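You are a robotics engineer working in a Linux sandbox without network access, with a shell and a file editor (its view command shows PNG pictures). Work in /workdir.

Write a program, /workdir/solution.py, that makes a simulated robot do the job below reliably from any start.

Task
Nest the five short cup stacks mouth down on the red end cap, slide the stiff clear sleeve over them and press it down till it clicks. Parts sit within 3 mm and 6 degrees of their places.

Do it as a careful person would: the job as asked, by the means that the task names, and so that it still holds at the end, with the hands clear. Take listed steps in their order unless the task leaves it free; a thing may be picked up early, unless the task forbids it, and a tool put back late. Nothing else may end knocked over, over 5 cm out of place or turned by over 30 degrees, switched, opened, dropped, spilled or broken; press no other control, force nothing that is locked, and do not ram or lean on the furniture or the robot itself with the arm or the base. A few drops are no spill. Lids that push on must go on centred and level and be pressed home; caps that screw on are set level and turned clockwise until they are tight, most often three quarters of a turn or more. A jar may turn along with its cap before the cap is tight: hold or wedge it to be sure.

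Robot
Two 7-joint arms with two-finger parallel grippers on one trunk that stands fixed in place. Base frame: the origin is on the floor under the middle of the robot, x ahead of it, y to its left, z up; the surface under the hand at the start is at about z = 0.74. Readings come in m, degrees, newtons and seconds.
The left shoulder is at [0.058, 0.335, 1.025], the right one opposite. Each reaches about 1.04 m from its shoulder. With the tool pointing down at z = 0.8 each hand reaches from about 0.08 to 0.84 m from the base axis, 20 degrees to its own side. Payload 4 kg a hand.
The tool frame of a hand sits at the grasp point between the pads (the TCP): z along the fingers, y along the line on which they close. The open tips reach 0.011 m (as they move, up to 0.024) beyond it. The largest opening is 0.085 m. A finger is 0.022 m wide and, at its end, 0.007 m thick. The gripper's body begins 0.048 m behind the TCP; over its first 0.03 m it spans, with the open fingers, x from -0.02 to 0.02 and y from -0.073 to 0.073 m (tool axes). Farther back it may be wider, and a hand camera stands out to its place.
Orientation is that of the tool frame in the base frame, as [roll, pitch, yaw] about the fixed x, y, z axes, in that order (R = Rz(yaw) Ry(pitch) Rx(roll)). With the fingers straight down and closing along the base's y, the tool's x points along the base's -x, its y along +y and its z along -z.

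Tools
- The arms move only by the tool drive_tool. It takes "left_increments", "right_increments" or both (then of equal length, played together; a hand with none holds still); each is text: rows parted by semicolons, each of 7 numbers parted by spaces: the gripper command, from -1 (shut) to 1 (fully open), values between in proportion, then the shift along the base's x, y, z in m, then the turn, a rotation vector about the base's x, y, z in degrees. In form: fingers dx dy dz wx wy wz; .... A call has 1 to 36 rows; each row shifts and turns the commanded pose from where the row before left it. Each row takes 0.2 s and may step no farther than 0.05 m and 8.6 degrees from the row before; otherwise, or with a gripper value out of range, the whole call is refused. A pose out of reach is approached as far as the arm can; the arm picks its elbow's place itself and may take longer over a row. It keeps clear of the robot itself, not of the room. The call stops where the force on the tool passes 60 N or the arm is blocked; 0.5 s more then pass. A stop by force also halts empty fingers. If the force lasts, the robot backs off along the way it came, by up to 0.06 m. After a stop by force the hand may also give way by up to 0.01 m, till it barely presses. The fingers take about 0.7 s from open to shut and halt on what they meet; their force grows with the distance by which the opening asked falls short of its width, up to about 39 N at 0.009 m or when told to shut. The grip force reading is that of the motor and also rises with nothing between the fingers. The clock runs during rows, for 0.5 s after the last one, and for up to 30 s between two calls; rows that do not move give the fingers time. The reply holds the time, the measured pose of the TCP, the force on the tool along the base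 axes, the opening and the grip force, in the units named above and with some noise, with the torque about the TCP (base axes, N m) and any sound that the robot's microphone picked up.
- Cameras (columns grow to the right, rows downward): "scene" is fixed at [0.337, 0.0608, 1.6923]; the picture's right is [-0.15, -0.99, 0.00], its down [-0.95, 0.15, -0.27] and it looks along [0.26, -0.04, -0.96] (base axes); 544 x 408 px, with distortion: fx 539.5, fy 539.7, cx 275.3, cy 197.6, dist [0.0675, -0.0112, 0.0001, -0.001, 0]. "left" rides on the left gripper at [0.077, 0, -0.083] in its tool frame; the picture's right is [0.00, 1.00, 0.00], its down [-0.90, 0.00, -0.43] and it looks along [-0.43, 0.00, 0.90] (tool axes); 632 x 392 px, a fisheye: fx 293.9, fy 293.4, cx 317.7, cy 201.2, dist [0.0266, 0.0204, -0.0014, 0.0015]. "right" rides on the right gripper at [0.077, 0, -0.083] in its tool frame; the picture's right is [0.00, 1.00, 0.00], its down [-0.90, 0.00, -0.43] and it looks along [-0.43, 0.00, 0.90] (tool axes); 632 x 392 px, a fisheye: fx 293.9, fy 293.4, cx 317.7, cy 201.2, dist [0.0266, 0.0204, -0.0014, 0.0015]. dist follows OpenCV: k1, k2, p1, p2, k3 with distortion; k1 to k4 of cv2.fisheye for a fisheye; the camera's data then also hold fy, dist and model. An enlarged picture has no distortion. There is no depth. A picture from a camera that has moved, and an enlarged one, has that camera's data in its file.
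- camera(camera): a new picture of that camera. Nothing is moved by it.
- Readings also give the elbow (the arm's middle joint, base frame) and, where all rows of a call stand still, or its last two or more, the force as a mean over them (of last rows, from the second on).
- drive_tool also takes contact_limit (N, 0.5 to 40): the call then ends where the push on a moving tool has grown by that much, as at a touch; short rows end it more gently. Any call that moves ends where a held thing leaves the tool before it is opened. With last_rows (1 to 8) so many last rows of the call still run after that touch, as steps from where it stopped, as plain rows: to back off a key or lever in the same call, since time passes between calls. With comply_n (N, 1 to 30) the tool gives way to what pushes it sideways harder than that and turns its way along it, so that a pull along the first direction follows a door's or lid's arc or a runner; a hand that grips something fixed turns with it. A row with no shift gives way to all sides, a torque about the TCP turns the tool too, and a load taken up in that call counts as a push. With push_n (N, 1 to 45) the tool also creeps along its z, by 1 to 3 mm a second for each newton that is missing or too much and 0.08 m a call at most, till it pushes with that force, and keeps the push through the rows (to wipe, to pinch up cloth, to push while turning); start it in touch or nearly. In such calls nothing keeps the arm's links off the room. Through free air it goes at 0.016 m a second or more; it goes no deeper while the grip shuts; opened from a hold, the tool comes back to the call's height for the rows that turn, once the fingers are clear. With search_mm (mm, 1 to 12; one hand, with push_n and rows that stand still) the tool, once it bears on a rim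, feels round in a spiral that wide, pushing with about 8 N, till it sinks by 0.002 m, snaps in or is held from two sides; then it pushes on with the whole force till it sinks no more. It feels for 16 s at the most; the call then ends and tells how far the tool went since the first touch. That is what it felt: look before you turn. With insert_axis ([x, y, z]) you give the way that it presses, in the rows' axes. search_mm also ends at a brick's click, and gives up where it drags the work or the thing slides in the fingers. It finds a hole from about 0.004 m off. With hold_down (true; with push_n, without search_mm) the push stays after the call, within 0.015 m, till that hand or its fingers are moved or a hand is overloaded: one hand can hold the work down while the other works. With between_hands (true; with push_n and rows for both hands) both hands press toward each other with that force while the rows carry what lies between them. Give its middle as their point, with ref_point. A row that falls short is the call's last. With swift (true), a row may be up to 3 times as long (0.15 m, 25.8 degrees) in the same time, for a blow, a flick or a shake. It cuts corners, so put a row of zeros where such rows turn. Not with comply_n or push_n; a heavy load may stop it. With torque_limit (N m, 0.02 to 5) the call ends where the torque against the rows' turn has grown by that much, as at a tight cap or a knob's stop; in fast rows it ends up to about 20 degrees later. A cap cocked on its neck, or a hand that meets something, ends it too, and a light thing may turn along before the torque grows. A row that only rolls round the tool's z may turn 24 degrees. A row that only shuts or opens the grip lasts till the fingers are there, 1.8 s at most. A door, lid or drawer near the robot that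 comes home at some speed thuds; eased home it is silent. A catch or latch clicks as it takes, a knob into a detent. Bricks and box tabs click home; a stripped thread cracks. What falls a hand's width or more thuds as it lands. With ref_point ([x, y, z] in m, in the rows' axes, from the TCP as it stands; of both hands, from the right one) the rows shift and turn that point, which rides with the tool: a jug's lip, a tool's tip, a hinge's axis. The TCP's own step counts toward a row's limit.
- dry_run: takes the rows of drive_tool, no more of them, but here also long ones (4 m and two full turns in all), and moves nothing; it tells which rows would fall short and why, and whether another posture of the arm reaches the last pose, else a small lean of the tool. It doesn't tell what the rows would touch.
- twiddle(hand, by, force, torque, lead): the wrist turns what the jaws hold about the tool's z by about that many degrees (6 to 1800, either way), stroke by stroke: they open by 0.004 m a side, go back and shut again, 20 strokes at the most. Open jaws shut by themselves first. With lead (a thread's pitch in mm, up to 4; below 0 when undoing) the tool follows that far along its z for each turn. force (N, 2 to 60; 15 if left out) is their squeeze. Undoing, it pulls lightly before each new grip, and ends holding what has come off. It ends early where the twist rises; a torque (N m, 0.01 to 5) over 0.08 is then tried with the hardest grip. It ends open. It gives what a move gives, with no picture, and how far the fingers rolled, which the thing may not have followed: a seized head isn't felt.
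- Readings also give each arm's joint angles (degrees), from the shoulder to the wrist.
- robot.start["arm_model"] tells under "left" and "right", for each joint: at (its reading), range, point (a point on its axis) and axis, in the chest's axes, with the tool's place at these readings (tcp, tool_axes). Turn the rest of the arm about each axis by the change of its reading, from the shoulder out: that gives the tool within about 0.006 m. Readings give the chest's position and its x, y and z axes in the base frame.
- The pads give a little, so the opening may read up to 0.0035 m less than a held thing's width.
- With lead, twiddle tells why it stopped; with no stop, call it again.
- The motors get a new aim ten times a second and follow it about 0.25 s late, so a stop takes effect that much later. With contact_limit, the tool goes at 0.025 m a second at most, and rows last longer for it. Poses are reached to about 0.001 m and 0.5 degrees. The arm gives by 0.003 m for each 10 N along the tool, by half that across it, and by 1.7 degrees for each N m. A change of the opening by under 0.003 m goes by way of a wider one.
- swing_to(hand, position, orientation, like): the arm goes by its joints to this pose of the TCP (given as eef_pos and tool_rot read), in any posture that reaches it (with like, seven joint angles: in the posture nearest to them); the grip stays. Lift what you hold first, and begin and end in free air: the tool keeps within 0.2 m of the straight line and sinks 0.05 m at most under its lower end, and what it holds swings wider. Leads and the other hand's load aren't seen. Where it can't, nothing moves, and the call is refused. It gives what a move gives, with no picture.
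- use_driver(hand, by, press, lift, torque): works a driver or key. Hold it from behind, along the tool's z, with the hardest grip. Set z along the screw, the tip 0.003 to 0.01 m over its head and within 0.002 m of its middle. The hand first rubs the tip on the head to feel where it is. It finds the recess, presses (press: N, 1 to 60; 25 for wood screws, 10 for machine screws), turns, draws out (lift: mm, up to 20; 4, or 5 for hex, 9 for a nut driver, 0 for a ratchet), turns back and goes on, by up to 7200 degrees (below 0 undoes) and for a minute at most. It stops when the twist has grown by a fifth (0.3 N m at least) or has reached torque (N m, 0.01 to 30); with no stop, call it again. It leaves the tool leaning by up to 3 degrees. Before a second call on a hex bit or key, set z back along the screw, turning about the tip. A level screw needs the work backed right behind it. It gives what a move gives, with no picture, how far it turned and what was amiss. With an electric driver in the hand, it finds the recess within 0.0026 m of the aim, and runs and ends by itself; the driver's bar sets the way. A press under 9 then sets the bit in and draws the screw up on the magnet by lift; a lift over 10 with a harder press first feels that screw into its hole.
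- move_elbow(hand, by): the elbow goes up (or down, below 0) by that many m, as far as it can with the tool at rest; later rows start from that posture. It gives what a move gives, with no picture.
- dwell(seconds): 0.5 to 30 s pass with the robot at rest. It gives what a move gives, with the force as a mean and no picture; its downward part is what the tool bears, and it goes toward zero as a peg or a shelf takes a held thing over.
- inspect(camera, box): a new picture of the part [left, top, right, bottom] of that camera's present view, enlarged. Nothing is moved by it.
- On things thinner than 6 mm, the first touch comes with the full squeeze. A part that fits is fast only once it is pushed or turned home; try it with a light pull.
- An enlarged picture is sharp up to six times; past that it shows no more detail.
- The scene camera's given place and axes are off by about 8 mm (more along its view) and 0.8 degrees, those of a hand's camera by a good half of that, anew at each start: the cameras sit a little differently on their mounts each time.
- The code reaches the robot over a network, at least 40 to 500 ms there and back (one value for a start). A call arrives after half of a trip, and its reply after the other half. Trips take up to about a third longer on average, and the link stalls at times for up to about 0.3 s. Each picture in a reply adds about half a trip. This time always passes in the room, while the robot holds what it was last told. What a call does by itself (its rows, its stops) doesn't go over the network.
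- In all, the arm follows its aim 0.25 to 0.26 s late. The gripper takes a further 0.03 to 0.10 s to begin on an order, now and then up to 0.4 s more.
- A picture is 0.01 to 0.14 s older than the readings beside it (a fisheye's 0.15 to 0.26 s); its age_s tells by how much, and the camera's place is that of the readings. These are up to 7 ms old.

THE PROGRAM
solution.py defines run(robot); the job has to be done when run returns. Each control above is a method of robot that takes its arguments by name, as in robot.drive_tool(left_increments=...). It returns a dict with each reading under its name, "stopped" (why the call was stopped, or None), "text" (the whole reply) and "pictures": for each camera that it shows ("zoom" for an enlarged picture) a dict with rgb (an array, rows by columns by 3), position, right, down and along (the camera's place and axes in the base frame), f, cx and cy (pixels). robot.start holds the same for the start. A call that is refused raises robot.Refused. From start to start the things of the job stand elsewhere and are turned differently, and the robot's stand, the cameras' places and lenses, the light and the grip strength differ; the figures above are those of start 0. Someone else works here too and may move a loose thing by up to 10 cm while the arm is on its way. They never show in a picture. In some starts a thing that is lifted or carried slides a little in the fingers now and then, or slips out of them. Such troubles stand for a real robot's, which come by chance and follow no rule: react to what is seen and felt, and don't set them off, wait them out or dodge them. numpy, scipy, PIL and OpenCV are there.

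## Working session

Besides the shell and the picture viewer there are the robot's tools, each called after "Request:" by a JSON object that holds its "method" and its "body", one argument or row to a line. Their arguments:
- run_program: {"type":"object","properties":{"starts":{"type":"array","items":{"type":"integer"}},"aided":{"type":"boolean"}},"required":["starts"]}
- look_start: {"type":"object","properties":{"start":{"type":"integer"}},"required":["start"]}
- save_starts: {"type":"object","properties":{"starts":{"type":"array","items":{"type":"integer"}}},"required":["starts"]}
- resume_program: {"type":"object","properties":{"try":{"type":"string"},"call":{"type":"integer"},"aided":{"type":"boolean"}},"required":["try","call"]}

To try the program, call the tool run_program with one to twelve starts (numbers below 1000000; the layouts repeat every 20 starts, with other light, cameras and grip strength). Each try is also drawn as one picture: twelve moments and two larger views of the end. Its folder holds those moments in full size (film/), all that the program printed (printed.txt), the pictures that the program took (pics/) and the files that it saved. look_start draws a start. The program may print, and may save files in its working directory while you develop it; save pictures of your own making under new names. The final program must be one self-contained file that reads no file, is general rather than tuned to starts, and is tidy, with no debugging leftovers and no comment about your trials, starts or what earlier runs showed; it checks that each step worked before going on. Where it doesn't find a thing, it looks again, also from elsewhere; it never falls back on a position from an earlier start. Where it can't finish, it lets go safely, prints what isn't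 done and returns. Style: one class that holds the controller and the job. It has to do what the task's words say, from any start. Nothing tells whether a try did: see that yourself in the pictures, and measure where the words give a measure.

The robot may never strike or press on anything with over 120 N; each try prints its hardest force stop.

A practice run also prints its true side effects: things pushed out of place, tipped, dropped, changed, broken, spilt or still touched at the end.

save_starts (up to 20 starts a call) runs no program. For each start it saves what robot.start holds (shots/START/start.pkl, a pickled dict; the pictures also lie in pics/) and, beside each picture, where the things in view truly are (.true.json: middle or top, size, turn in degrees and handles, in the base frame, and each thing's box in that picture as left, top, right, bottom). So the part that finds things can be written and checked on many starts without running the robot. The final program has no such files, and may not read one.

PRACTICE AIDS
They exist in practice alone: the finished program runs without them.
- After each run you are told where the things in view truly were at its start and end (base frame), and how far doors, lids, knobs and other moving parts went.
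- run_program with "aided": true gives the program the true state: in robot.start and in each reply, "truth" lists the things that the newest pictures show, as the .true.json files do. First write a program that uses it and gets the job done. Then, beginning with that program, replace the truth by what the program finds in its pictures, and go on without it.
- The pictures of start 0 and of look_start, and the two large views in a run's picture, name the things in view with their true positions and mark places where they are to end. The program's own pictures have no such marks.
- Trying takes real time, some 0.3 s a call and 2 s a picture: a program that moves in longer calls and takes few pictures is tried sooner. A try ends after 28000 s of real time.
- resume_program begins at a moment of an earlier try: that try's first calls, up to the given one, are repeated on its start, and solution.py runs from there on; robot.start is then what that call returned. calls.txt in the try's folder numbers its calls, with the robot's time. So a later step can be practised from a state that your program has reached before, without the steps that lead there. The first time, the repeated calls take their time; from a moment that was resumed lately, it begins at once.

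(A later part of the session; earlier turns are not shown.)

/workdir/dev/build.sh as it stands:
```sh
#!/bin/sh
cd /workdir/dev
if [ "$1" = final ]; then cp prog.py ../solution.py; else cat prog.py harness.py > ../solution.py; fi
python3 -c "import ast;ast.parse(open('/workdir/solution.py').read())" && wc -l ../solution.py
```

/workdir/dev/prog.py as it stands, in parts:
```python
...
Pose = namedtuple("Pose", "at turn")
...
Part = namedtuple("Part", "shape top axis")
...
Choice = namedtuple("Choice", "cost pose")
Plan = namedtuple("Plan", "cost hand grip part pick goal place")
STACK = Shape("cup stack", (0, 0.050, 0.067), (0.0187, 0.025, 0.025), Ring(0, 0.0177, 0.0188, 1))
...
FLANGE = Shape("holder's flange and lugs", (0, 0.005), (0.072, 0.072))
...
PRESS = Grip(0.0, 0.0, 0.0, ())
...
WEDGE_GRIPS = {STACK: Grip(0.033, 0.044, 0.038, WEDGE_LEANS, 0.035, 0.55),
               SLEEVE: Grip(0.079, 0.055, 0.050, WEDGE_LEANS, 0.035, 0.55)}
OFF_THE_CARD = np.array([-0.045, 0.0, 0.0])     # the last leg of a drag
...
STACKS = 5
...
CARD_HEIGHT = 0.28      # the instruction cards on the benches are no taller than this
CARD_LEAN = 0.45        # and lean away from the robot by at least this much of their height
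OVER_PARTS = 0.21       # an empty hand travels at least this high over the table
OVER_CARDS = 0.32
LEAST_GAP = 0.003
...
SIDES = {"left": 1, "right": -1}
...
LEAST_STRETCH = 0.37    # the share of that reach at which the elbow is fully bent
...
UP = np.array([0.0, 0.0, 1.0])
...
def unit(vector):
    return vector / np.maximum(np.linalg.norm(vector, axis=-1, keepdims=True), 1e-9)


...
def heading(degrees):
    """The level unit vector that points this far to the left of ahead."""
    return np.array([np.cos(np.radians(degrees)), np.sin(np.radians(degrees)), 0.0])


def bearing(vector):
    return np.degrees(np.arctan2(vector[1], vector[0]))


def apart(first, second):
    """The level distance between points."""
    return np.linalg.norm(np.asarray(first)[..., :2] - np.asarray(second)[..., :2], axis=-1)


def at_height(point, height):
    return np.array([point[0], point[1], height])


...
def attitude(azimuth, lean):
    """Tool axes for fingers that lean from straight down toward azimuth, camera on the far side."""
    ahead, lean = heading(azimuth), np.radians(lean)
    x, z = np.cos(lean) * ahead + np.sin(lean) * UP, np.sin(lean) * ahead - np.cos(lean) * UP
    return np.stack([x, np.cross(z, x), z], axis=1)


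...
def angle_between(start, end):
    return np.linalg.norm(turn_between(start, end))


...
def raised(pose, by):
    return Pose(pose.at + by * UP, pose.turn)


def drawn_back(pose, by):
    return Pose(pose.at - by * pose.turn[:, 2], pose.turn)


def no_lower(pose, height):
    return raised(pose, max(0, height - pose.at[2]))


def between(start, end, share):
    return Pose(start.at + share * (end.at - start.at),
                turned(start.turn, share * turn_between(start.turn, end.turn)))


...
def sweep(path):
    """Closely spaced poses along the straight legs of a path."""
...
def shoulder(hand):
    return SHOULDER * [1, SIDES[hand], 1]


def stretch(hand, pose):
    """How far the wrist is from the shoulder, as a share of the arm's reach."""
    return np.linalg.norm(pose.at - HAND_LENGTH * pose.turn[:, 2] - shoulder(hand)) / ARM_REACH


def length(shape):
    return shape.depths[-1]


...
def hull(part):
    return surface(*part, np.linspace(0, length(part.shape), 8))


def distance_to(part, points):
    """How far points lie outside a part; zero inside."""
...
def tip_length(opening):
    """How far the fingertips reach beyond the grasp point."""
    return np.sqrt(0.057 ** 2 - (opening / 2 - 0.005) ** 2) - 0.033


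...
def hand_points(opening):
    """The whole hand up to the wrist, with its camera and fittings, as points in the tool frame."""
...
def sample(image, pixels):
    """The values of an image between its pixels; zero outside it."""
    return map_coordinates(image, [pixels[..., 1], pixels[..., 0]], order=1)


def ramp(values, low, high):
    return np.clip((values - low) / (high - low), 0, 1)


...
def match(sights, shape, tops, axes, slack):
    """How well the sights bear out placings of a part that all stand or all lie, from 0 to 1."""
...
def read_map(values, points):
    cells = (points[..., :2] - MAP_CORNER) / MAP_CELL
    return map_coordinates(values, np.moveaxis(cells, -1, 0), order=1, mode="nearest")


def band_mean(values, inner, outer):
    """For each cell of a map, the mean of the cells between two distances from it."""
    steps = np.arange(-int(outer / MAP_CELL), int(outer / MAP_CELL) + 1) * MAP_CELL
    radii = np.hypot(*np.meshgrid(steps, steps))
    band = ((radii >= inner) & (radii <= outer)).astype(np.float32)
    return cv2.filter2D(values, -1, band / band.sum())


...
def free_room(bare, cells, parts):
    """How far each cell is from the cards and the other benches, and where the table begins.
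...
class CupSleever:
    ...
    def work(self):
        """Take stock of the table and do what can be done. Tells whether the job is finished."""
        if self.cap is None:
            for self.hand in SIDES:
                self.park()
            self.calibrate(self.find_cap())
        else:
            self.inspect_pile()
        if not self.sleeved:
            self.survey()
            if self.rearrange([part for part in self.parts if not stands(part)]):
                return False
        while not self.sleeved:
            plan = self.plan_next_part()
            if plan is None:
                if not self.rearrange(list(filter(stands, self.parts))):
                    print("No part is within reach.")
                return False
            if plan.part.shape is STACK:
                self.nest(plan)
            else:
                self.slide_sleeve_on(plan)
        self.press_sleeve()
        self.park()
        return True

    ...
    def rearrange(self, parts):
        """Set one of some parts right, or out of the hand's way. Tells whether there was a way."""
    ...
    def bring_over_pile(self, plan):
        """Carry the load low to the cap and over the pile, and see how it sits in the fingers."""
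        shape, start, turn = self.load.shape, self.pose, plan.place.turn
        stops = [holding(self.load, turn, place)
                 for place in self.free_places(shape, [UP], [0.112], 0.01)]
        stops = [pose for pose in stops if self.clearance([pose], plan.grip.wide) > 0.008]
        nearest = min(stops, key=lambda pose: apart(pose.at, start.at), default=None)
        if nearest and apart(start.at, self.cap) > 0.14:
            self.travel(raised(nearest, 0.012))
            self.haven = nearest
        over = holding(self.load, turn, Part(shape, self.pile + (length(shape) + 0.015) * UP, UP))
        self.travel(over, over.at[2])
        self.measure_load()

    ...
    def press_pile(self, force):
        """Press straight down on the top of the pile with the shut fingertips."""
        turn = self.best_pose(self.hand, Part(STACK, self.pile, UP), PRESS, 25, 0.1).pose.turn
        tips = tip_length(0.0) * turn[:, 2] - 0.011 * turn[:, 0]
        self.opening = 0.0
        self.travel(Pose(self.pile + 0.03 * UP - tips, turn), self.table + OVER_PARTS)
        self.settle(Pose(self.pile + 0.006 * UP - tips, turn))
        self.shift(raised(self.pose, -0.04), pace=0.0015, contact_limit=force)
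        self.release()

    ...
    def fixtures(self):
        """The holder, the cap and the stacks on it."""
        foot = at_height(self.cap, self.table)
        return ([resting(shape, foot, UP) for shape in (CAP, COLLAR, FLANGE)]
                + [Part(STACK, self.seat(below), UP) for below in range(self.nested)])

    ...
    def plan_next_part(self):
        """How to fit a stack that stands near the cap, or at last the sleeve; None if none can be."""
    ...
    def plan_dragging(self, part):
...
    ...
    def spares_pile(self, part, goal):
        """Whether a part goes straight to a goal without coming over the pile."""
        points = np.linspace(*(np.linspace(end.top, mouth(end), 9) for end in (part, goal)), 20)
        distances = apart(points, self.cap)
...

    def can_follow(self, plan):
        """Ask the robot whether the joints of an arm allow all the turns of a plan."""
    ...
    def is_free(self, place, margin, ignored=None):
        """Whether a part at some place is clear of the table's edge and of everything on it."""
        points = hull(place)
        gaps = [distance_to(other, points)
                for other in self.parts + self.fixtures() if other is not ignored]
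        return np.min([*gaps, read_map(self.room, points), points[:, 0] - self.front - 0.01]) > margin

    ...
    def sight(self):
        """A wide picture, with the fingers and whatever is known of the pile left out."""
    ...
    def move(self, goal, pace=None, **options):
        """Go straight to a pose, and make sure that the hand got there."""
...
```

```bash
cd /workdir/dev; sed -n 860,1302p prog.py
```

```text
        foot = at_height(self.cap, self.table)
        return ([resting(shape, foot, UP) for shape in (CAP, COLLAR, FLANGE)]
                + [Part(STACK, self.seat(below), UP) for below in range(self.nested)])

    def clearance(self, poses, opening, gripped=None, ignored=None):
        """The least distance of the hand and its load from everything else, over some poses.

        The stacks that the hand is about to grip or to add to, at gripped, are left out.
        """
        points = hand_points(opening)
        if self.load:
            points = np.concatenate([points, hull(self.load)])
        cloud = np.concatenate([pose.at + points @ pose.turn.T for pose in poses])
        heights = cloud[:, 2] - self.table
        walls = read_map(self.room, cloud - np.outer(heights, [CARD_LEAN, 0, 0]))
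        things = [part for part in self.parts + self.fixtures() if part is not ignored
                  if gripped is None or part.shape is not STACK or apart(part.top, gripped) > 0.01]
        low = cloud[heights < OVER_PARTS]
        gaps = [distance_to(part, low).min(initial=1) for part in things]
        return min(np.maximum(walls, heights - CARD_HEIGHT).min(), *gaps)

    def best_pose(self, hand, part, grip, lean, headroom, freedom=76):
        """The roomiest and least strained way for a hand to hold a part and to rise from there.

        The hand turns no further than freedom from the attitude that suits its arm best.
        """
        at = part.top - grip.depth * part.axis
        azimuth = bearing(at - shoulder(hand))
        side = unit(np.cross(UP, part.axis) + 1e-6 * heading(azimuth + 90))
        frame = np.stack([np.cross(side, part.axis), side, part.axis], axis=1)
        floor = self.table + 0.0035 + length(FLANGE) * (apart(at, self.cap) < 0.12)
        best = Choice(np.inf, Pose(at, attitude(azimuth, 35)))
        easiest, points = best.pose.turn, np.vstack([hand_points(grip.wide), hand_points(grip.tight)])
        for spin in range(-180, 180, 15):
            turn = frame @ attitude(spin, lean)
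            swing = angle_between(easiest, turn)
            if swing > freedom or turn[2, 2] > -0.5 or abs(turn[2, 1]) > grip.steepest:
                continue
            pose = drawn_back(Pose(at, turn), grip.standoff)
            back = max(0, floor - pose.at[2] - (points @ turn[2]).min()) / -turn[2, 2]
            pose = drawn_back(pose, back)
            above = no_lower(raised(pose, headroom), self.table + OVER_PARTS)
            strain = stretch(hand, above)
            cramped = min(stretch(hand, between(pose, above, share)) for share in (0, 0.4, 0.7, 1))
            if LEAST_STRETCH < cramped and strain < 1 and back < tip_length(grip.tight) - 0.007:
                gap = self.clearance([pose], grip.wide, at)
                cost = ((swing / 45) ** 2 + 2 * ramp(strain, 0.88, 1) + 6 * ramp(gap, 0.025, 0) ** 2
                        + 300 * back)
                if gap > LEAST_GAP and cost < best.cost:
                    best = Choice(cost, pose)
        return best

    def plans(self, part, goals, grips, freedom=76):
        """The ways to take a part to any of the goals, best first."""
        plans = []
        others, self.parts = self.parts, [other for other in self.parts if other is not part]
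        for hand, grip in product(SIDES, grips):
            for lean in grip.leans:
                pick = self.best_pose(hand, part, grip, lean, 0.07, freedom)
                tries = sum(apart(pose.at, pick.pose.at) < 0.01
                            and angle_between(pose.turn, pick.pose.turn) < 6 for pose in self.tried)
                cost = (pick.cost + abs(abs(lean) - grip.leans[0]) / 10 + 0.2 * (hand != self.hand)
                        + 8 * max(0, -SIDES[hand] * part.top[1]) + tries ** 2)
                for goal in goals if cost < np.inf else ():
                    headroom = length(part.shape) + 0.01 if apart(goal.top, self.cap) < 0.01 else 0.07
                    place = self.best_pose(hand, goal, grip, lean, headroom, freedom)
                    plans.append(Plan(cost + place.cost, hand, grip, part, pick.pose, goal, place.pose))
        self.parts = others
        return sorted((plan for plan in plans if plan.cost < np.inf), key=lambda plan: plan.cost)

    def plan_next_part(self):
        """How to fit a stack that stands near the cap, or at last the sleeve; None if none can be."""
        if self.nested < STACKS:
            goal = Part(STACK, self.seat(self.nested), UP)
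        else:
            goal = Part(SLEEVE, self.cap + (length(SLEEVE) - SEAT_DEPTH) * UP, UP)
        parts = [part for part in self.parts if part.shape is goal.shape]
        if not parts:
            raise RuntimeError(f"a {goal.shape.name} is missing")
        for part in sorted(filter(stands, parts), key=lambda part: apart(part.top, self.cap)):
            for plan in self.plans(part, [goal], [TOP_GRIPS[part.shape]]):
                return plan
        return None

    def plan_rearranging(self, part):
        """How to stand a part on a free place, or else to lay it where that will be easier."""
        shape, grip = part.shape, TOP_GRIPS[part.shape]
        if stands(part):
            options = [([UP], [grip])]
        else:
            laying_grips = [grip._replace(leans=TURNING_LEANS), MOUTH_GRIPS[shape]]
            options = [([UP], [grip._replace(leans=RIGHTING_LEANS)]),
                       ([axis for axis in lying_axes(shape, 10) if axis[0] < 0], laying_grips)]
            if apart(middle_of(part), self.cap) < 0.14 and abs(part.axis[2]) < 0.9:
                options.append(([part.axis], laying_grips))
        for axes, grips in options:
            goals = self.free_places(shape, axes, [0.15, 0.2, 0.25], 0.035)
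            goals = [goal for goal in goals if self.spares_pile(part, goal)]
            goals.sort(key=lambda goal: apart(middle_of(goal), middle_of(part)) + goal.top[0])
            plans = self.plans(part, goals[:6 * len(axes)], grips, 76 if stands(part) else 140)
            for plan in filter(self.can_follow, plans[:15]):
                return plan
        return None

    def plan_dragging(self, part):
        """How to draw a lying part out of a tight spot, either way along its axis."""
        grip, plans = WEDGE_GRIPS[part.shape], []
        for way, offset in product((0, 180), (0, length(part.shape) / 8)):
            for distance, swerve in product((0, 0.06, 0.12, 0.18), (0, 15, -15)):
                step = distance * heading(bearing(part.axis) + way + swerve)
                corner, goal = (part._replace(top=part.top + by) for by in (step, step + OFF_THE_CARD))
                if self.spares_pile(part, corner) and self.is_free(goal, 0.025, part):
                    depth = grip.depth + (offset if way else -offset)
                    plans += [plan for plan in self.plans(part, [goal], [grip._replace(depth=depth)], 140)
                              if self.clearance(sweep([plan.pick, Pose(plan.pick.at + step, plan.pick.turn)]), grip.wide, ignored=part) > 0]
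                    break
        return next(filter(self.can_follow, sorted(plans, key=lambda plan: plan.cost)), None)

    def spares_pile(self, part, goal):
        """Whether a part goes straight to a goal without coming over the pile."""
        points = np.linspace(*(np.linspace(end.top, mouth(end), 9) for end in (part, goal)), 20)
        distances = apart(points, self.cap)
        return distances.min() > min(distances[0].min() - 0.003, 0.07)

    def can_follow(self, plan):
        """Ask the robot whether the joints of an arm allow all the turns of a plan."""
        height = self.table + OVER_PARTS
        path = [self.pose_of(plan.hand), no_lower(plan.pick, height), plan.pick,
                raised(plan.pick, 0.07), raised(plan.place, 0.05), plan.place,
                no_lower(plan.place, height)]
        steps = [step_between(*leg) / 6 for leg in zip(path, path[1:])]
        rows = self.rows_for(plan.hand, np.repeat(steps, 6, axis=0))
        return "fall short" not in self.robot.dry_run(**rows)["text"]

    def free_places(self, shape, axes, distances, margin):
        """The ways for a part to rest clear of everything, at some distances from the cap."""
        foot = at_height(self.cap, self.table)
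        places = [resting(shape, foot + distance * direction, axis)
                  for axis, distance, direction in product(axes, distances, compass(20))]
        return [place for place in places if self.is_free(place, margin)]

    def is_free(self, place, margin, ignored=None):
        """Whether a part at some place is clear of the table's edge and of everything on it."""
        points = hull(place)
        gaps = [distance_to(other, points)
                for other in self.parts + self.fixtures() if other is not ignored]
        return np.min([*gaps, read_map(self.room, points), points[:, 0] - self.front - 0.01]) > margin

    # ---- Looking ----

    def find_cap(self):
        for (x, y), hand in product(((0.55, 0.1), (0.62, 0.0), (0.5, 0.25), (0.66, 0.2)), SIDES):
            self.use(hand)
            self.move(Pose(np.array([x, SIDES[hand] * y, self.table + OVER_CARDS]), attitude(0, 30)))
            share, cap = self.find(CAP.ring, spot_cap(self.sight()), UP, 0.02, 0.02)
            if share > 0.6:
                return cap
        raise RuntimeError("the end cap is nowhere to be seen")

    def calibrate(self, cap):
        """Find how each camera sits on its mount, and the cap's place, from many looks at the cap."""
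        def misfit(unknowns):
            errors = dict(zip(SIDES, unknowns[3:].reshape(2, 6)))
            misses = []
            for hand, turn, origin, ray in looks:
                shift, twist = errors[hand].reshape(2, 3) @ turn.T
                miss = origin + shift + turned(ray, twist) - unknowns[:3]
                misses.append((miss - 0.6 * (miss @ unit(ray)) * unit(ray)) / 0.0004)
            return np.concatenate([*misses, unknowns[3:] / np.tile(np.repeat([0.01, 1], 3), 2)])

        looks = []
        for hand in sorted(SIDES, key=lambda hand: hand != self.hand):
            self.use(hand)
            looks += self.looks_at_cap(cap)
        fit = least_squares(misfit, np.r_[cap, np.zeros(12)], loss="soft_l1", x_scale="jac")
        self.mount_errors = dict(zip(SIDES, fit.x[3:].reshape(2, 6)))
        self.cap = self.pile = fit.x[:3]
        self.table = self.cap[2] - length(CAP)

    def looks_at_cap(self, cap):
        """Measure the cap from several sides: the tool's attitude, the camera's place and the ray."""
        looks = []
        for swing, lean, back, aside, height in CAP_LOOKS:
            azimuth = bearing(cap - shoulder(self.hand)) + swing * SIDES[self.hand]
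            at = cap - back * heading(azimuth) + aside * SIDES[self.hand] * heading(azimuth + 90)
            pose = Pose(at_height(at, self.table + height), attitude(azimuth, lean))
            if stretch(self.hand, pose) < 1 and len(looks) < 7:
                self.move(pose)
                view = self.zoom(cap, 0.055)
                share, middle = find_ring(view, CAP.ring, cap, UP, 0.02, 0.02)
                if share > 0.75:
                    looks.append((self.hand, self.pose.turn, view.origin, middle - view.origin))
        if len(looks) < 4:
            raise RuntimeError(f"the {self.hand} camera has too few clear looks at the cap")
        return looks

    def survey(self):
        """Find the loose parts and the room round them; look again unless all of them stand."""
        sights, cells = [], map_points(self.table)
        wanted = {STACK: STACKS - self.nested, SLEEVE: 1}
        for further, wider in ((0, 1), (0.06, 0.6)):
            for hand in sorted(SIDES, key=lambda hand: hand != self.hand):
                self.use(hand)
                for ahead, aside, lean in STATIONS:
                    at = self.cap + [ahead + further, SIDES[hand] * aside * wider, 0]
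                    self.travel(Pose(at_height(at, self.table + OVER_CARDS), attitude(0, lean)))
                    sights.append(self.sight())
            bare = bare_table(sights, cells)
            off = distance_transform_edt(~bare) * MAP_CELL + (apart(cells, self.cap) < 0.05)
            found = (find_parts(sights, STACK, cells[~bare & (off < 0.045)], wanted[STACK])
                     + find_parts(sights, SLEEVE, cells[off < 0.045 + further], wanted[SLEEVE]))
            # A stack hardly stands out against a card, but it hides cells that were bare before.
            covered = binary_opening(self.ever_bare & ~bare, np.ones((5, 5)))
            if covered.any() and wanted[STACK]:
                found += [(score + 0.15, part)
                          for score, part in find_parts(sights, STACK, cells[covered], 1)]
            self.ever_bare |= bare
            self.parts = choose_parts(found, wanted)
            self.room, self.front = free_room(self.ever_bare, cells, self.parts + self.fixtures())
            if sum(map(stands, self.parts)) == sum(wanted.values()):
                return

    def check_parts(self):
        """Make sure that no part in view has left its place."""
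        sight = self.sight()
        for part in filter(stands, self.parts):
            ring = part.shape.ring
            edge = part.top + SPOKES @ across(part.axis) * (ring.inner + ring.outer) / 2
            if sample(sight.blue, project(sight.view, edge)).mean() > 0.6:
                raise RuntimeError(f"a {part.shape.name} is no longer where it was")

    def measure(self, part):
        """A standing part with its top where the camera sees it now."""
        share, top = self.find(part.shape.ring, part.top, part.axis, 0.012, 0.009)
        if share < RING_SEEN:
            raise RuntimeError(f"the {part.shape.name} is not where it should be")
        return part._replace(top=top)

    def measure_load(self):
        """See how the load sits in the fingers; the sleeve's mouth shows through its clear top.

        The palm shades half of the ring on the top, so that ring is not used to tell a height.
        """
        shape, top, axis = in_base(self.load, self.pose)
        rim_share, squeeze = 0, self.pose.turn[:, 1] if shape is STACK else None
        if shape is SLEEVE:
            guess = top - SLEEVE_MOUTH.depth * axis
            rim_share, rim = self.find(SLEEVE_MOUTH, guess, axis, 0.018, 0.012)
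            top = top + (rim_share > RING_SEEN) * ((rim - guess) @ axis) * axis
        share, seen = self.find(shape.ring, top, axis, 0.012, 0, squeeze)
        if max(share, rim_share) < RING_SEEN:
            raise RuntimeError(f"the {shape.name} is not where it should be in the fingers")
        top = seen if share > RING_SEEN else top
        axis = unit(top - rim) if rim_share > RING_SEEN else axis
        self.load = in_tool(Part(shape, top, axis), self.pose)

    def inspect_pile(self, turn=None):
        """Look down on the cap to see what is on it, and tamp a stack that has not gone home."""
        for may_tamp in (True, False):
            self.look_at_pile(turn)
            if self.sleeved or self.pile[2] < self.cap[2] + 0.02:
                count = STACKS * self.sleeved
                break
            level = 1 + (self.pile[2] - self.seat(0)[2]) / PITCH
            count = min(round(level), STACKS)
            if not may_tamp or (count <= self.nested and abs(level - count) * PITCH < 0.004):
                break
            self.press_pile(5)
        self.nested = count

    def look_at_pile(self, turn):
        """Measure the uppermost ring on the cap: the sleeve's, a stack's or the cap's own."""
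        top = self.seat(self.nested - 1)
        at = at_height(self.cap, max(self.table + OVER_PARTS, top[2] + 0.07))
        if turn is None:
            turn = attitude(bearing(at - shoulder(self.hand)), 36)
        self.opening = max(self.opening, TOP_GRIPS[STACK].wide)
        self.travel(Pose(at, turn), at[2])
        guesses = [(STACK, self.seat(below) + 0.008 * UP) for below in range(STACKS)]
        guesses.sort(key=lambda guess: abs(guess[1][2] - top[2]))
        guesses.insert(len(guesses) * bool(self.nested), (CAP, self.cap))
        if self.nested == STACKS and not self.parts:
            guesses.insert(0, (SLEEVE, self.cap + (length(SLEEVE) - SEAT_DEPTH + 0.008) * UP))
        for shape, guess in guesses:
            view = self.zoom(guess, shape.ring.outer + 0.022)
            share, middle = find_ring(view, shape.ring, guess, UP, 0.01, 0.016)
            if share > 0.6 and shows_red(view, middle) == (shape is CAP):
                self.pile, self.sleeved = middle, shape is SLEEVE
                return
        raise RuntimeError("the top of the pile cannot be made out")

    def find(self, ring, centre, axis, reach, rise, squeeze=None):
        view = self.zoom(centre, ring.outer + reach + 0.006)
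        return find_ring(view, ring, centre, axis, reach, rise, squeeze)

    def sight(self):
        """A wide picture, with the fingers and whatever is known of the pile left out."""
        view = self.corrected(self.robot.camera(camera=self.hand)["pictures"][self.hand])
        solids = [self.pose.at + box @ self.pose.turn.T for box in finger_boxes(self.opening)]
        if self.cap is not None:
            solids += [hull(part) for part in self.fixtures() if part.shape is not FLANGE]
        seen = unhidden(view, solids)
        if self.hand not in self.table_colours:
            self.table_colours[self.hand] = table_colour(view, seen)
        return sight_of(view, seen, self.table_colours[self.hand])

    def zoom(self, centre, radius):
        """An enlarged picture of what lies within radius of a point."""
        first, then = self.first_views[self.hand]
        moved = self.pose.turn @ then.turn.T
        wide = first._replace(origin=self.pose.at + moved @ (first.origin - then.at),
                              axes=first.axes @ moved.T)
        last_pixel = np.array(first.rgb.shape[1::-1]) - 1
        half = radius * wide.focal[0] / np.linalg.norm(centre - wide.origin)
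        half = int(np.clip(half, 40, last_pixel.min() // 2))
        middle = np.clip(project(wide, centre), half, last_pixel - half).astype(int)
        box = np.r_[middle - half, middle + half].tolist()
        return self.corrected(self.robot.inspect(camera=self.hand, box=box)["pictures"]["zoom"])

    def corrected(self, picture):
        """A picture's view with the error of the camera's mount taken out."""
        view = view_of(picture)
        shift, twist = self.mount_errors[self.hand].reshape(2, 3) @ self.pose.turn.T
        return view._replace(origin=view.origin + shift, axes=turned(view.axes.T, twist).T)

    # ---- Moving ----

    def pose_of(self, hand):
        turn = Rotation.from_euler("xyz", self.readings[hand + "_tool_rot"], degrees=True)
        return Pose(np.array(self.readings[hand + "_eef_pos"]), turn.as_matrix())

    @property
    def pose(self):
        return self.pose_of(self.hand)

    def wound_up(self, degrees):
        """Whether a rolling joint of the arm is further than this from the middle of its range."""
        return np.abs(self.readings[self.hand + "_joint angles"][::2]).max() > degrees

    def use(self, hand):
        if hand != self.hand or self.wound_up(110):
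            self.park()
        self.hand = hand

    def park(self):
        """Take the hand aside, and there swing the arm to a posture with room at every joint."""
        self.opening = FULL_OPENING
        at = np.array([0.43, 0.47 * SIDES[self.hand], self.table + OVER_CARDS + 0.01])
        rest = attitude(0, 3)
        try:
            turn = rest if angle_between(rest, self.pose.turn) < 160 else self.pose.turn
            self.travel(Pose(at, turn), self.table + OVER_PARTS)
        except RuntimeError:
            if self.readings["stopped"] or self.pose.at[2] < self.table + OVER_PARTS - 0.01:
                raise
        if self.wound_up(45):
            angles = Rotation.from_matrix(rest).as_euler("xyz", degrees=True)
            self.readings = self.robot.swing_to(hand=self.hand, position=at.tolist(),
                                                orientation=angles.tolist(), like=REST_POSTURE)

    def travel(self, goal, lowest=0.0):
        """Go to a pose by the lowest path that is clear, straight or round a corner."""
        start = self.pose
        if self.room is not None:
            for pose in self.route(start, goal, max(lowest, min(start.at[2], goal.at[2]))):
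                if np.linalg.norm(pose.at - self.pose.at) > 0.004 < np.linalg.norm(pose.at - goal.at):
                    self.move(pose)
        self.move(goal)

    def route(self, start, goal, lowest):
        """The lowest path within reach that is clear, or else the clearest."""
        turn = between(start, goal, 0.5).turn
        corners = [Pose(np.array([first.at[0], second.at[1], 0]), turn)
                   for first, second in ((start, goal), (goal, start))]
        ways = [(start, goal), *((start, corner, goal) for corner in corners)]
        best_gap, best_path = -1, [no_lower(pose, lowest) for pose in ways[0]]
        for height, stops in product(np.arange(lowest, lowest + 0.25, 0.02), ways):
            path = [no_lower(pose, height) for pose in stops]
            poses = sweep(path)
            if all(LEAST_STRETCH - 0.01 < stretch(self.hand, pose) < 1.01 for pose in poses):
                gap = self.clearance(poses, self.opening)
                if gap > 0.012:
                    return path
                if gap > best_gap + 0.002 or best_gap < 0.001:
                    best_gap, best_path = gap, path
        if self.load and 0 <= best_gap < 0.001:
            raise RuntimeError(f"there is no clear way for the {self.load.shape.name}")
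        return best_path

    def settle(self, goal):
        """Trim the hand's pose until it is right to within a millimetre."""
        for _ in range(3):
            if np.linalg.norm(goal.at - self.pose.at) > 0.001:
                self.move(goal, pace=0.005)

    def move(self, goal, pace=None, **options):
        """Go straight to a pose, and make sure that the hand got there."""
        for _ in range(2):
            stopped = self.shift(goal, pace or (0.025 if self.load else 0.04), **options)
            if stopped:
                raise RuntimeError(f"the {self.hand} hand was stopped: {stopped}")
            miss = np.linalg.norm(goal.at - self.pose.at)
            if miss < 0.005 and angle_between(self.pose.turn, goal.turn) < 3:
                return
        raise RuntimeError(f"the {self.hand} hand fell short of its goal")

    def shift(self, goal, pace, **options):
        """Drive toward a pose in rows no longer than pace. Gives the reason if it was stopped."""
        step = step_between(self.pose, goal)
        count = int(max(np.linalg.norm(step[:3]) / pace, np.linalg.norm(step[3:]) / 7)) + 1
        return self.drive([step / count] * count + [np.zeros(6)], **options)

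    def set_opening(self, width):
        self.opening = width
        self.drive([np.zeros(6)] * 4)

    def rows_for(self, hand, steps):
        """The argument of a call that takes a hand through some steps."""
        fingers = 2 * self.opening / FULL_OPENING - 1
        rows = (" ".join(f"{value:.5f}" for value in (fingers, *step)) for step in steps)
        return {hand + "_increments": "; ".join(rows)}

    def drive(self, steps, **options):
        for first in range(0, len(steps), 36):
            rows = self.rows_for(self.hand, steps[first:first + 36])
            self.readings = self.robot.drive_tool(**rows, **options)
            self.listen()
            stopped = self.readings["stopped"]
            if stopped and "left the tool" in stopped and self.load:
                name, self.load = self.load.shape.name, None
                raise RuntimeError(f"the {name} slipped out of the fingers")
            if stopped:
                return stopped
        return None

    def listen(self):
        """Note the click of the sleeve in its cap."""
        if self.nested == STACKS and "snap" in str(self.readings.get("heard")):
            self.clicked = True


def run(robot):
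    CupSleever(robot).run()
```

```bash
cd /workdir/dev; cp prog.py prog_v5.py; python3 - <<'EOF'
s=open('prog.py').read()
def rep(a,b,n=1):
    global s
    assert s.count(a)==n,(a,s.count(a))
    s=s.replace(a,b)
a=s.index("    def plan_dragging(self, part):"); b=s.index("    def spares_pile(self")
s=s[:a]+'''    def plan_dragging(self, part):
        """How to draw a lying part out of a tight spot. Pulled near its end, it would tip up."""
        steps = [distance * heading(bearing(part.axis) + swerve) for distance, swerve
                 in product((0, 0.06, 0.12, 0.18), (0, 180, 15, 165, -15, -165))]
        for lead, step in product((0, 0.12, 0.2), steps):
            corner, goal = (part._replace(top=part.top + by) for by in (step, step + OFF_THE_CARD))
            if not (self.spares_pile(part, corner) and self.is_free(goal, 0.025, part)):
                continue
            depth = length(part.shape) * (0.5 - lead * np.sign(step @ part.axis))
            grip = WEDGE_GRIPS[part.shape]._replace(depth=depth)
            for plan in self.plans(part, [goal], [grip], 140):
                path = sweep([plan.pick, Pose(plan.pick.at + step, plan.pick.turn)])
                gap = self.clearance(path, grip.wide, self.obstacles(part))
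                if gap > 0 and self.can_follow(plan):
                    return plan
        return None

'''+s[b:]
a=s.index("    def clearance(self"); b=s.index("    def plan_next_part(self")
s=s[:a]+'''    def obstacles(self, ignored=None):
        """The fixtures and the loose parts, of which one may be ignored."""
        return [thing for thing in self.parts + self.fixtures() if thing is not ignored]

    def clearance(self, poses, opening, things):
        """How near the hand and its load come to the cards or to some things, over some poses."""
        points = hand_points(opening)
        if self.load:
            points = np.concatenate([points, hull(self.load)])
        cloud = np.concatenate([pose.at + points @ pose.turn.T for pose in poses])
        heights = cloud[:, 2] - self.table
        walls = read_map(self.room, cloud - np.outer(heights, [CARD_LEAN, 0, 0]))
        low = cloud[heights < OVER_PARTS]
        gaps = [distance_to(thing, low).min(initial=1) for thing in things]
        return min(np.maximum(walls, heights - CARD_HEIGHT).min(), *gaps)

    def best_pose(self, hand, part, grip, lean, headroom, things, freedom=76):
        """The roomiest and least strained way for a hand to hold a part and to rise from there.

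        The hand turns no further than freedom from the attitude that suits its arm best. Of the
        things that it keeps clear of, the stacks right under the part are left out.
        """
        at = part.top - grip.depth * part.axis
        things = [one for one in things if one.shape is not STACK or apart(one.top, at) > 0.01]
        azimuth = bearing(at - shoulder(hand))
        side = unit(np.cross(UP, part.axis) + 1e-6 * heading(azimuth + 90))
        frame = np.stack([np.cross(side, part.axis), side, part.axis], axis=1)
        floor = self.table + 0.0035 + length(FLANGE) * (apart(at, self.cap) < 0.12)
        points = np.vstack([hand_points(grip.wide), hand_points(grip.tight)])
        easiest = attitude(azimuth, 35)
        best = Choice(np.inf, Pose(at, easiest))
        for spin in range(-180, 180, 15):
            turn = frame @ attitude(spin, lean)
            swing = angle_between(easiest, turn)
            if swing > freedom or turn[2, 2] > -0.5 or abs(turn[2, 1]) > grip.steepest:
                continue
            pose = drawn_back(Pose(at, turn), grip.standoff)
            back = max(0, floor - pose.at[2] - (points @ turn[2]).min()) / -turn[2, 2]
            pose = drawn_back(pose, back)
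            above = no_lower(raised(pose, headroom), self.table + OVER_PARTS)
            strain = stretch(hand, above)
            cramped = min(stretch(hand, between(pose, above, share)) for share in (0, 0.4, 0.7, 1))
            if LEAST_STRETCH < cramped and strain < 1 and back < tip_length(grip.tight) - 0.007:
                gap = self.clearance([pose], grip.wide, things)
                cost = ((swing / 45) ** 2 + 2 * ramp(strain, 0.88, 1) + 6 * ramp(gap, 0.025, 0) ** 2
                        + 300 * back)
                if gap > LEAST_GAP and cost < best.cost:
                    best = Choice(cost, pose)
        return best

    def plans(self, part, goals, grips, freedom=76):
        """The ways to take a part to any of the goals, best first."""
        plans, things = [], self.obstacles(part)
        for hand, grip in product(SIDES, grips):
            for lean in grip.leans:
                cost, pick = self.best_pose(hand, part, grip, lean, 0.07, things, freedom)
                tries = sum(apart(pose.at, pick.at) < 0.01
                            and angle_between(pose.turn, pick.turn) < 6 for pose in self.tried)
                cost += (abs(abs(lean) - grip.leans[0]) / 10 + 0.2 * (hand != self.hand)
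                         + 8 * max(0, -SIDES[hand] * part.top[1]) + tries ** 2)
                for goal in goals if cost < np.inf else ():
                    on_cap = apart(goal.top, self.cap) < 0.01
                    headroom = length(part.shape) + 0.01 if on_cap else 0.07
                    place = self.best_pose(hand, goal, grip, lean, headroom, things, freedom)
                    plans.append(Plan(cost + place.cost, hand, grip, part, pick, goal, place.pose))
        return sorted((plan for plan in plans if plan.cost < np.inf), key=lambda plan: plan.cost)

'''+s[b:]
rep('''        gaps = [distance_to(other, points)
                for other in self.parts + self.fixtures() if other is not ignored]
        return np.min([*gaps, read_map(self.room, points), points[:, 0] - self.front - 0.01]) > margin
''','''        gaps = [distance_to(thing, points) for thing in self.obstacles(ignored)]
        gaps += [read_map(self.room, points), points[:, 0] - self.front - 0.01]
        return np.min(gaps) > margin
''')
rep('''        stops = [pose for pose in stops if self.clearance([pose], plan.grip.wide) > 0.008]
''','''        stops = [pose for pose in stops
                 if self.clearance([pose], plan.grip.wide, self.obstacles()) > 0.008]
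''')
rep('''gap = self.clearance(poses, self.opening)''','''gap = self.clearance(poses, self.opening, self.obstacles())''')
rep('''        turn = self.best_pose(self.hand, Part(STACK, self.pile, UP), PRESS, 25, 0.1).pose.turn
''','''        pile = Part(STACK, self.pile, UP)
        turn = self.best_pose(self.hand, pile, PRESS, 25, 0.1, self.obstacles()).pose.turn
''')
rep('''free_room(self.ever_bare, cells, self.parts + self.fixtures())''','''free_room(self.ever_bare, cells, self.obstacles())''')
rep('''                if not self.rearrange(list(filter(stands, self.parts))):
                    print("No part is within reach.")
                return False
''','''                if self.rearrange(list(filter(stands, self.parts))):
                    return False
                raise RuntimeError("the next part is out of the hands' reach")
''')
open('prog.py','w').write(s)
EOF
awk 'length>100{print FILENAME":"FNR": "length": "$0}' prog.py; cat t13.py; cat harness.py; ls /tmp/sv | head -50
```

```text
prog.py:444: 102:     weights *= sample(sight.seen, inside) * sample(sight.seen, outside) / weights.sum(axis=1)[:, None]
prog.py:445: 101:     fit, seen = (weights * (pale + sample(sight.blue, outside) - 1)).sum(axis=1), weights.sum(axis=1)
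prog.py:504: 101:         scores = match(sights, shape, middles + half * axes, axes, slack) - 0.05 * (axes[:, 2] < 0.9)
prog.py:522: 102:     """The likeliest placings, each with its match, of so many parts near some points of the table."""
prog.py:569: 101:     scores = (band_mean(red, 0, 0.028) - band_mean(red, 0.037, 0.048)) * band_mean(blue, 0.055, 0.07)
prog.py:632: 101:                     print("Done: five stacks are nested on the cap and the sleeve has clicked home.")
prog.py:726: 102:         sleeve = "has clicked" if self.clicked else "has not clicked" if self.sleeved else "is not on"
prog.py:934: 102:         """How to fit a stack that stands near the cap, or at last the sleeve; None if none can be."""
prog.py:1019: 101:             self.move(Pose(np.array([x, SIDES[hand] * y, self.table + OVER_CARDS]), attitude(0, 30)))
prog.py:1026: 102:         """Find how each camera sits on its mount, and the cap's place, from many looks at the cap."""
prog.py:1046: 102:         """Measure the cap from several sides: the tool's attitude, the camera's place and the ray."""
prog.py:1231: 102:                 if np.linalg.norm(pose.at - self.pose.at) > 0.004 < np.linalg.norm(pose.at - goal.at):
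import pickle,sys,time
from prog import *
import prog
np.set_printoptions(precision=3,suppress=True,linewidth=200)
for i in map(int,sys.argv[1:]):
    n,c,si,cap,T=pickle.load(open(f'/tmp/sv/{i:02d}.pkl','rb')); sights=[Sight(View(*s[0]),*s[1:]) for s in si]
    C=CupSleever.__new__(CupSleever); C.cap=cap; C.table=cap[2]-.025; C.nested=sum(apart(t['centre'],cap)<0.03 and 'five' in t['name'] for t in T); C.load=None; C.tried=[]; C.hand='left'; C.can_follow=lambda p:True; C.ever_bare=None
    cells=map_points(C.table); bare=bare_table(sights,cells); near=(distance_transform_edt(~bare)*MAP_CELL<0.045)&(apart(cells,cap)>0.05)
    W={STACK:5-C.nested,SLEEVE:1}
    C.parts=choose_parts(find_parts(sights,STACK,cells[near&~bare],W[STACK])+find_parts(sights,SLEEVE,cells[near],1),W)
    C.room,C.front=free_room(bare,cells,C.parts+C.fixtures())
    for p in C.parts:
        if stands(p): continue
        print(n,c,'cap',cap,p.shape.name,middle_of(p),bearing(p.axis))
        for f in (C.plan_rearranging,C.plan_dragging):
            t=time.time(); q=f(p); print('  ',f.__name__,q and (q.hand,round(q.cost,1),q.grip.depth,'to',middle_of(q.goal),q.goal.axis,'z',q.pick.turn[:,2],q.place.turn[:,2],'x',q.pick.turn[:,0],q.place.turn[:,0]),f'{time.time()-t:.0f}s')


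# ======== development harness (not part of the final program) ========
import pickle as _pickle, time as _time, traceback as _tb, sys as _sys
np.set_printoptions(precision=1, suppress=True, linewidth=200)
_T = open('trace.txt', 'w'); _LOG = []; _RINGS = []; _STATE = {'truth': {}, 'n': 0, 't': 0}
def _w(*a): print(f"[{_STATE['n']:3d} {_STATE['t']:5.1f}]", *a, file=_T); _T.flush()
def _pack(o):
    o = dict(o)
    if o.get('pictures'):
        o['pictures'] = {k: dict(p, rgb=cv2.imencode('.png', p['rgb'], [16, 1])[1]) for k, p in o['pictures'].items()}
    return o
class _Robot:
    def __init__(s, r):
        s.r = r; s.start = r.start
        if 'left' not in (s.start.get('pictures') or {}) or 'right' not in s.start['pictures']:
            s.start = dict(r.dwell(seconds=0.5)); s.start['pictures'] = {h: r.camera(camera=h)['pictures'][h] for h in SIDES}
        s.Refused = r.Refused; _LOG.append(('start', {}, _pack(s.start))); s._tr(s.start)
    def _tr(s, o):
        if o.get('pictures') and o.get('truth') is not None: 
            _STATE['truth'] = o['truth']
            _STATE.setdefault('all', {}).update({tuple(np.round(t['centre'], 2)): t for t in o['truth'] if 'five' in t['name'] or 'clear' in t['name']})
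    def __getattr__(s, name):
        def call(**kw):
            _STATE['n'] += 1
            o = getattr(s.r, name)(**kw); _LOG.append((name, kw, _pack(o))); s._tr(o)
            _STATE['t'] = o.get('time', _STATE['t'])
            if name == 'drive_tool' and (o['stopped'] or o.get('heard')):
                h = 'left' if 'left_increments' in kw else 'right'
                _w('   !', o.get('heard'), (o['stopped'] or '')[:70], o[h + '_eef_pos'], o[h + '_ft_force'])
            if name == 'dry_run': _w('   dry', o['text'][:140])
            if name == 'swing_to': _w('   swing', kw['hand'], o[kw['hand'] + '_joint angles'], o['stopped'])
            return o
        return call
def _near(p, names):
    best = None
    for t in _STATE['truth'] or []:
        if any(n in t['name'] for n in names):
            top = np.array([*t['centre'][:2], t['foot_top_z'][1]])
            if best is None or np.linalg.norm(top - p) < np.linalg.norm(best[0] - p): best = (top, t['tilt'])
    return '' if best is None else f'err {(p - best[0]) * 1e3} tilt {best[1]}'
_fr = find_ring
def find_ring(view, ring, centre, axis, reach, rise, squeeze=None):
    q, m = _fr(view, ring, centre, axis, reach, rise, squeeze)
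    name = {STACK.ring: 'five', SLEEVE.ring: 'clear', CAP.ring: 'end cap'}.get(ring, 'mouth')
    _w(f'   ring {name:7s}{"S" if squeeze is not None else " "} q={q:.2f} d={(m - centre) * 1e3}', _near(m, [name]), '<-', _sys._getframe(2).f_code.co_name, _sys._getframe(3).f_code.co_name)
    tops = [(np.array([*t['centre'][:2], t['foot_top_z'][1]]), t['tilt']) for t in _STATE['truth'] or [] if (name if name != 'mouth' else 'clear') in t['name']]
    _RINGS.append(dict(n=_STATE['n'], view=tuple(view._replace(rgb=None)), name=name, centre=centre, axis=axis, reach=reach, rise=rise, squeeze=squeeze, q=q, m=m,
                       true=min(tops, key=lambda t: np.linalg.norm(t[0] - m), default=None), by=_sys._getframe(2).f_code.co_name + '/' + _sys._getframe(3).f_code.co_name))
    return q, m
_po = polish
def polish(*a):
    s, p = _po(*a); _w(f'   cand {p.shape.name} {s:.2f} {np.round(p.top * 1e3)} {p.axis}'); return s, p
def _wrap(name, after=None):
    f = getattr(CupSleever, name, None)
    if f is None: return
    def g(self, *a, **k):
        _w(name, self.hand, 'nested', self.nested)
        try: r = f(self, *a, **k)
        except Exception as e:
            if not getattr(e, '_seen', 0): _w('   EXC', repr(e)); e._seen = 1
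            raise
        if after: _w('  ', after(self, r, *a))
        return r
    setattr(CupSleever, name, g)
def _pl(s, p, *a):
    if p is not None and not (stands(p.part) and stands(p.goal)): _w('   tipped', p.part.axis * 10, '->', p.goal.top * 1e3, p.goal.axis * 10, 'grip', p.grip.depth, 'z', p.pick.turn[:, 2] * 10, p.place.turn[:, 2] * 10, 'x', p.pick.turn[:, 0] * 10, p.place.turn[:, 0] * 10)
    if p is None: return 'no plan'
    return f"plan {p.hand} cost {p.cost:.1f} top {p.part.top * 1e3} az {bearing(p.pick.turn[:, 2]):.0f}/{bearing(p.place.turn[:, 2]):.0f} lean {np.degrees(np.arccos(-p.pick.turn[2, 2])):.0f}"
def _gr(s, r, *a): return f"width {s.readings[s.hand + '_grip_width']} force {s.readings[s.hand + '_grasp_force']} joints {s.readings[s.hand + '_joint angles']}"
_wrap('calibrate', lambda s, r, *a: f"cap {s.cap * 1e3} " + ' '.join(f'{e[:3] * 1e3} {np.round(e[3:] * 10)}' for e in s.mount_errors.values()))
_wrap('plan_next_part', _pl); _wrap('plan_rearranging', _pl); _wrap('plan_dragging', _pl); _wrap('drag'); _wrap('pick', _gr)
_wrap('feel_way_down', lambda s, r, home, *a: f"{r} above home {(in_base(s.load, s.pose).top[2] - home) * 1e3:.1f} " + _gr(s, r))
_wrap('inspect_pile', lambda s, r, *a: f"nested {s.nested} sleeved {s.sleeved} pile-cap {(s.pile - s.cap) * 1e3}")
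_wrap('measure_load', lambda s, r, *a: f"axis {in_base(s.load, s.pose).axis * 57.3}")
_wrap('survey', lambda s, r, *a: 'SEEN ' + ' '.join(f"{p.shape.name[0]}{np.round(middle_of(p) * 1e3).astype(int)}@{bearing(p.axis):.0f}/{p.axis[2]:.1f}" for p in s.parts if not stands(p)) + f' n={len(s.parts)} TRUE ' + ' '.join(f"{t['name'][0]}{t['centre']}/{t['tilt']}" for t in _STATE['all'].values() if t['tilt'] > 2))
_sv = CupSleever.survey
def _survey(self):
    _STATE['all'] = {}; return _sv(self)
CupSleever.survey = _survey
for _n in ('bring_over_pile', 'put_down', 'press_pile', 'rearrange', 'back_off', 'work'): _wrap(_n)
def run(robot):
    t = _time.process_time()
    try:
        c = CupSleever(_Robot(robot)); c.run()
    except Exception:
        _w(_tb.format_exc()); print('CRASH', _tb.format_exc()[-300:])
    _w('cpu', _time.process_time() - t)
    _pickle.dump(_LOG, open('log.pkl', 'wb')); _pickle.dump(_RINGS, open('rings.pkl', 'wb'))
00.pkl
01.pkl
02.pkl
03.pkl
04.pkl
05.pkl
06.pkl
07.pkl
08.pkl
09.pkl
10.pkl
11.pkl
12.pkl
13.pkl
14.pkl
15.pkl
16.pkl
17.pkl
18.pkl
19.pkl
20.pkl
21.pkl
22.pkl
23.pkl
24.pkl
25.pkl
26.pkl
27.pkl
28.pkl
29.pkl
30.pkl
slot0.pk
slot1.pk
slot2.pk
slot3.pk
slot4.pk
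```

```bash
cd /workdir/dev; python3 - <<'EOF'
s=open('prog.py').read()
def rep(a,b,n=1):
    global s
    assert s.count(a)==n,(a,s.count(a))
    s=s.replace(a,b)
rep('''    weights *= sample(sight.seen, inside) * sample(sight.seen, outside) / weights.sum(axis=1)[:, None]
    fit, seen = (weights * (pale + sample(sight.blue, outside) - 1)).sum(axis=1), weights.sum(axis=1)
''','''    weights /= weights.sum(axis=1, keepdims=True)
    weights *= sample(sight.seen, inside) * sample(sight.seen, outside)
    fit = (weights * (pale + sample(sight.blue, outside) - 1)).sum(axis=1)
    seen = weights.sum(axis=1)
''')
rep('''        scores = match(sights, shape, middles + half * axes, axes, slack) - 0.05 * (axes[:, 2] < 0.9)
''','''        scores = match(sights, shape, middles + half * axes, axes, slack)
        scores -= 0.05 * (axes[:, 2] < 0.9)     # in doubt, a part stands mouth down
''')
rep('''"""The likeliest placings, each with its match, of so many parts near some points of the table."""''','''"""The likeliest placings, each with its match, of so many parts over points of the table."""''')
rep('''    scores = (band_mean(red, 0, 0.028) - band_mean(red, 0.037, 0.048)) * band_mean(blue, 0.055, 0.07)
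    return cells.reshape(-1, 3)[scores.argmax()]
''','''    disc = band_mean(red, 0, 0.028) - band_mean(red, 0.037, 0.048)
    return cells.reshape(-1, 3)[(disc * band_mean(blue, 0.055, 0.07)).argmax()]
''')
rep('''print("Done: five stacks are nested on the cap and the sleeve has clicked home.")''','''print("Done: the stacks are nested on the cap and the sleeve has clicked home.")''')
rep('''        sleeve = "has clicked" if self.clicked else "has not clicked" if self.sleeved else "is not on"
        print(f"Not done: {self.nested} of {STACKS} stacks are nested and the sleeve {sleeve}.")
''','''        if not self.sleeved:
            print(f"Not done: {self.nested} of {STACKS} stacks are nested; the sleeve is not on.")
        elif not self.clicked:
            print("Not done: the sleeve is over the nested stacks, but it has not clicked.")
        else:
            print("Not done: the sleeve has clicked, but the result could not be checked.")
''')
rep('''"""How to fit a stack that stands near the cap, or at last the sleeve; None if none can be."""''','''"""How to fit the stack nearest to the cap, or at last the sleeve; None if none can be."""''')
rep('''            self.move(Pose(np.array([x, SIDES[hand] * y, self.table + OVER_CARDS]), attitude(0, 30)))
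''','''            self.move(Pose(at_height((x, SIDES[hand] * y), self.table + OVER_CARDS), attitude(0, 30)))
''') if 0 else None
rep('''            self.move(Pose(np.array([x, SIDES[hand] * y, self.table + OVER_CARDS]), attitude(0, 30)))
''','''            at = np.array([x, SIDES[hand] * y, self.table + OVER_CARDS])
            self.move(Pose(at, attitude(0, 30)))
''')
rep('''"""Find how each camera sits on its mount, and the cap's place, from many looks at the cap."""''','''"""Find the cap's place, and how each camera sits on its mount, from many looks."""''')
rep('''"""Measure the cap from several sides: the tool's attitude, the camera's place and the ray."""''','''"""Measure the cap from several sides. Gives hand, attitude, camera's place and ray."""''')
rep('''                if np.linalg.norm(pose.at - self.pose.at) > 0.004 < np.linalg.norm(pose.at - goal.at):
''','''                if min(np.linalg.norm(pose.at - end.at) for end in (self.pose, goal)) > 0.004:
''')
open('prog.py','w').write(s)
EOF
awk 'length>100{print FILENAME":"FNR": "length": "$0}' prog.py; python3 -m pyflakes prog.py 2>&1 | head; time python3 t13.py 26 28 12 27 29 30
```

```text
python3.13: No module named pyflakes
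017_start18 443 cap [0.72  0.035 0.764] sleeve [ 0.777 -0.031  0.767] 76.78336680718296
   plan_rearranging None 1s
   plan_dragging ('right', np.float64(8.0), np.float64(0.079), 'to', array([ 0.705, -0.148,  0.767]), array([0.229, 0.974, 0.   ]), 'z', array([ 0.338,  0.51 , -0.791]), array([ 0.338,  0.51 , -0.791]), 'x', array([0.043, 0.831, 0.554]), array([0.043, 0.831, 0.554])) 0s
017_start19 382 cap [ 0.721 -0.114  0.764] sleeve [ 0.793 -0.109  0.768] 89.12968436182659
   plan_rearranging None 1s
   plan_dragging None 1s
013_start0 73 cap [ 0.669 -0.015  0.763] cup stack [0.752 0.015 0.761] -86.57935644698017
   plan_rearranging None 1s
   plan_dragging ('right', np.float64(11.0), np.float64(0.0335), 'to', array([0.699, 0.135, 0.761]), array([ 0.059, -0.99 , -0.125]), 'z', array([ 0.461,  0.39 , -0.798]), array([ 0.227,  0.388, -0.893]), 'x', array([-0.185,  0.921,  0.343]), array([-0.122,  0.921,  0.369])) 1s
017_start18 353 cap [0.72  0.035 0.764] sleeve [ 0.776 -0.031  0.767] 76.78336680718296
   plan_rearranging None 1s
   plan_dragging ('right', np.float64(8.0), np.float64(0.079), 'to', array([ 0.704, -0.148,  0.767]), array([0.229, 0.974, 0.   ]), 'z', array([ 0.338,  0.51 , -0.791]), array([ 0.338,  0.51 , -0.791]), 'x', array([0.043, 0.831, 0.554]), array([0.043, 0.831, 0.554])) 0s
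017_start19 317 cap [ 0.721 -0.114  0.764] sleeve [ 0.793 -0.107  0.768] 89.12968436182659
   plan_rearranging None 1s
   plan_dragging None 1s
017_start13 416 cap [ 0.67  -0.115  0.764] sleeve [ 0.602 -0.547  0.767] -17.568211383684087
   plan_rearranging ('right', np.float64(5.6), 0.13, 'to', array([0.553, 0.047, 0.767]), array([-0.309,  0.951,  0.   ]), 'z', array([ 0.477, -0.151, -0.866]), array([-0.155,  0.476, -0.866]), 'x', array([ 0.826, -0.261,  0.5  ]), array([-0.268,  0.824,  0.5  ])) 1s
   plan_dragging ('right', np.float64(1.7), np.float64(0.079), 'to', array([ 0.614, -0.565,  0.767]), array([ 0.953, -0.302,  0.   ]), 'z', array([-0.,  0., -1.]), array([-0.078, -0.247, -0.966]), 'x', array([ 0.953, -0.302, -0.   ]), array([ 0.953, -0.302, -0.   ])) 0s
real	2m37.617s
user	2m27.463s
sys	0m10.170s
```

```bash
cd /workdir/dev; ./build.sh final; cmp prog.py ../solution.py; python3 - <<'EOF'
import ast,re
src=open('/workdir/solution.py').read()
t=ast.parse(src)
names=set()
for n in ast.walk(t):
    if isinstance(n,(ast.FunctionDef,ast.ClassDef)): names.add(n.name)
for n in t.body:
    if isinstance(n,ast.Assign):
        for x in ast.walk(n.targets[0]):
            if isinstance(x,ast.Name): names.add(x.id)
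    if isinstance(n,(ast.Import,ast.ImportFrom)):
        for a in n.names: names.add(a.asname or a.name)
for nm in sorted(names):
    c=len(re.findall(r'\b'+nm+r'\b',src))
    if c<2: print('unused',nm)
for a in set(re.findall(r'self\.(\w+)',src)):
    if len(re.findall(r'\b'+a+r'\b',src))<2: print('attr',a)
EOF
```

```text
1316 ../solution.py
unused __init__
```

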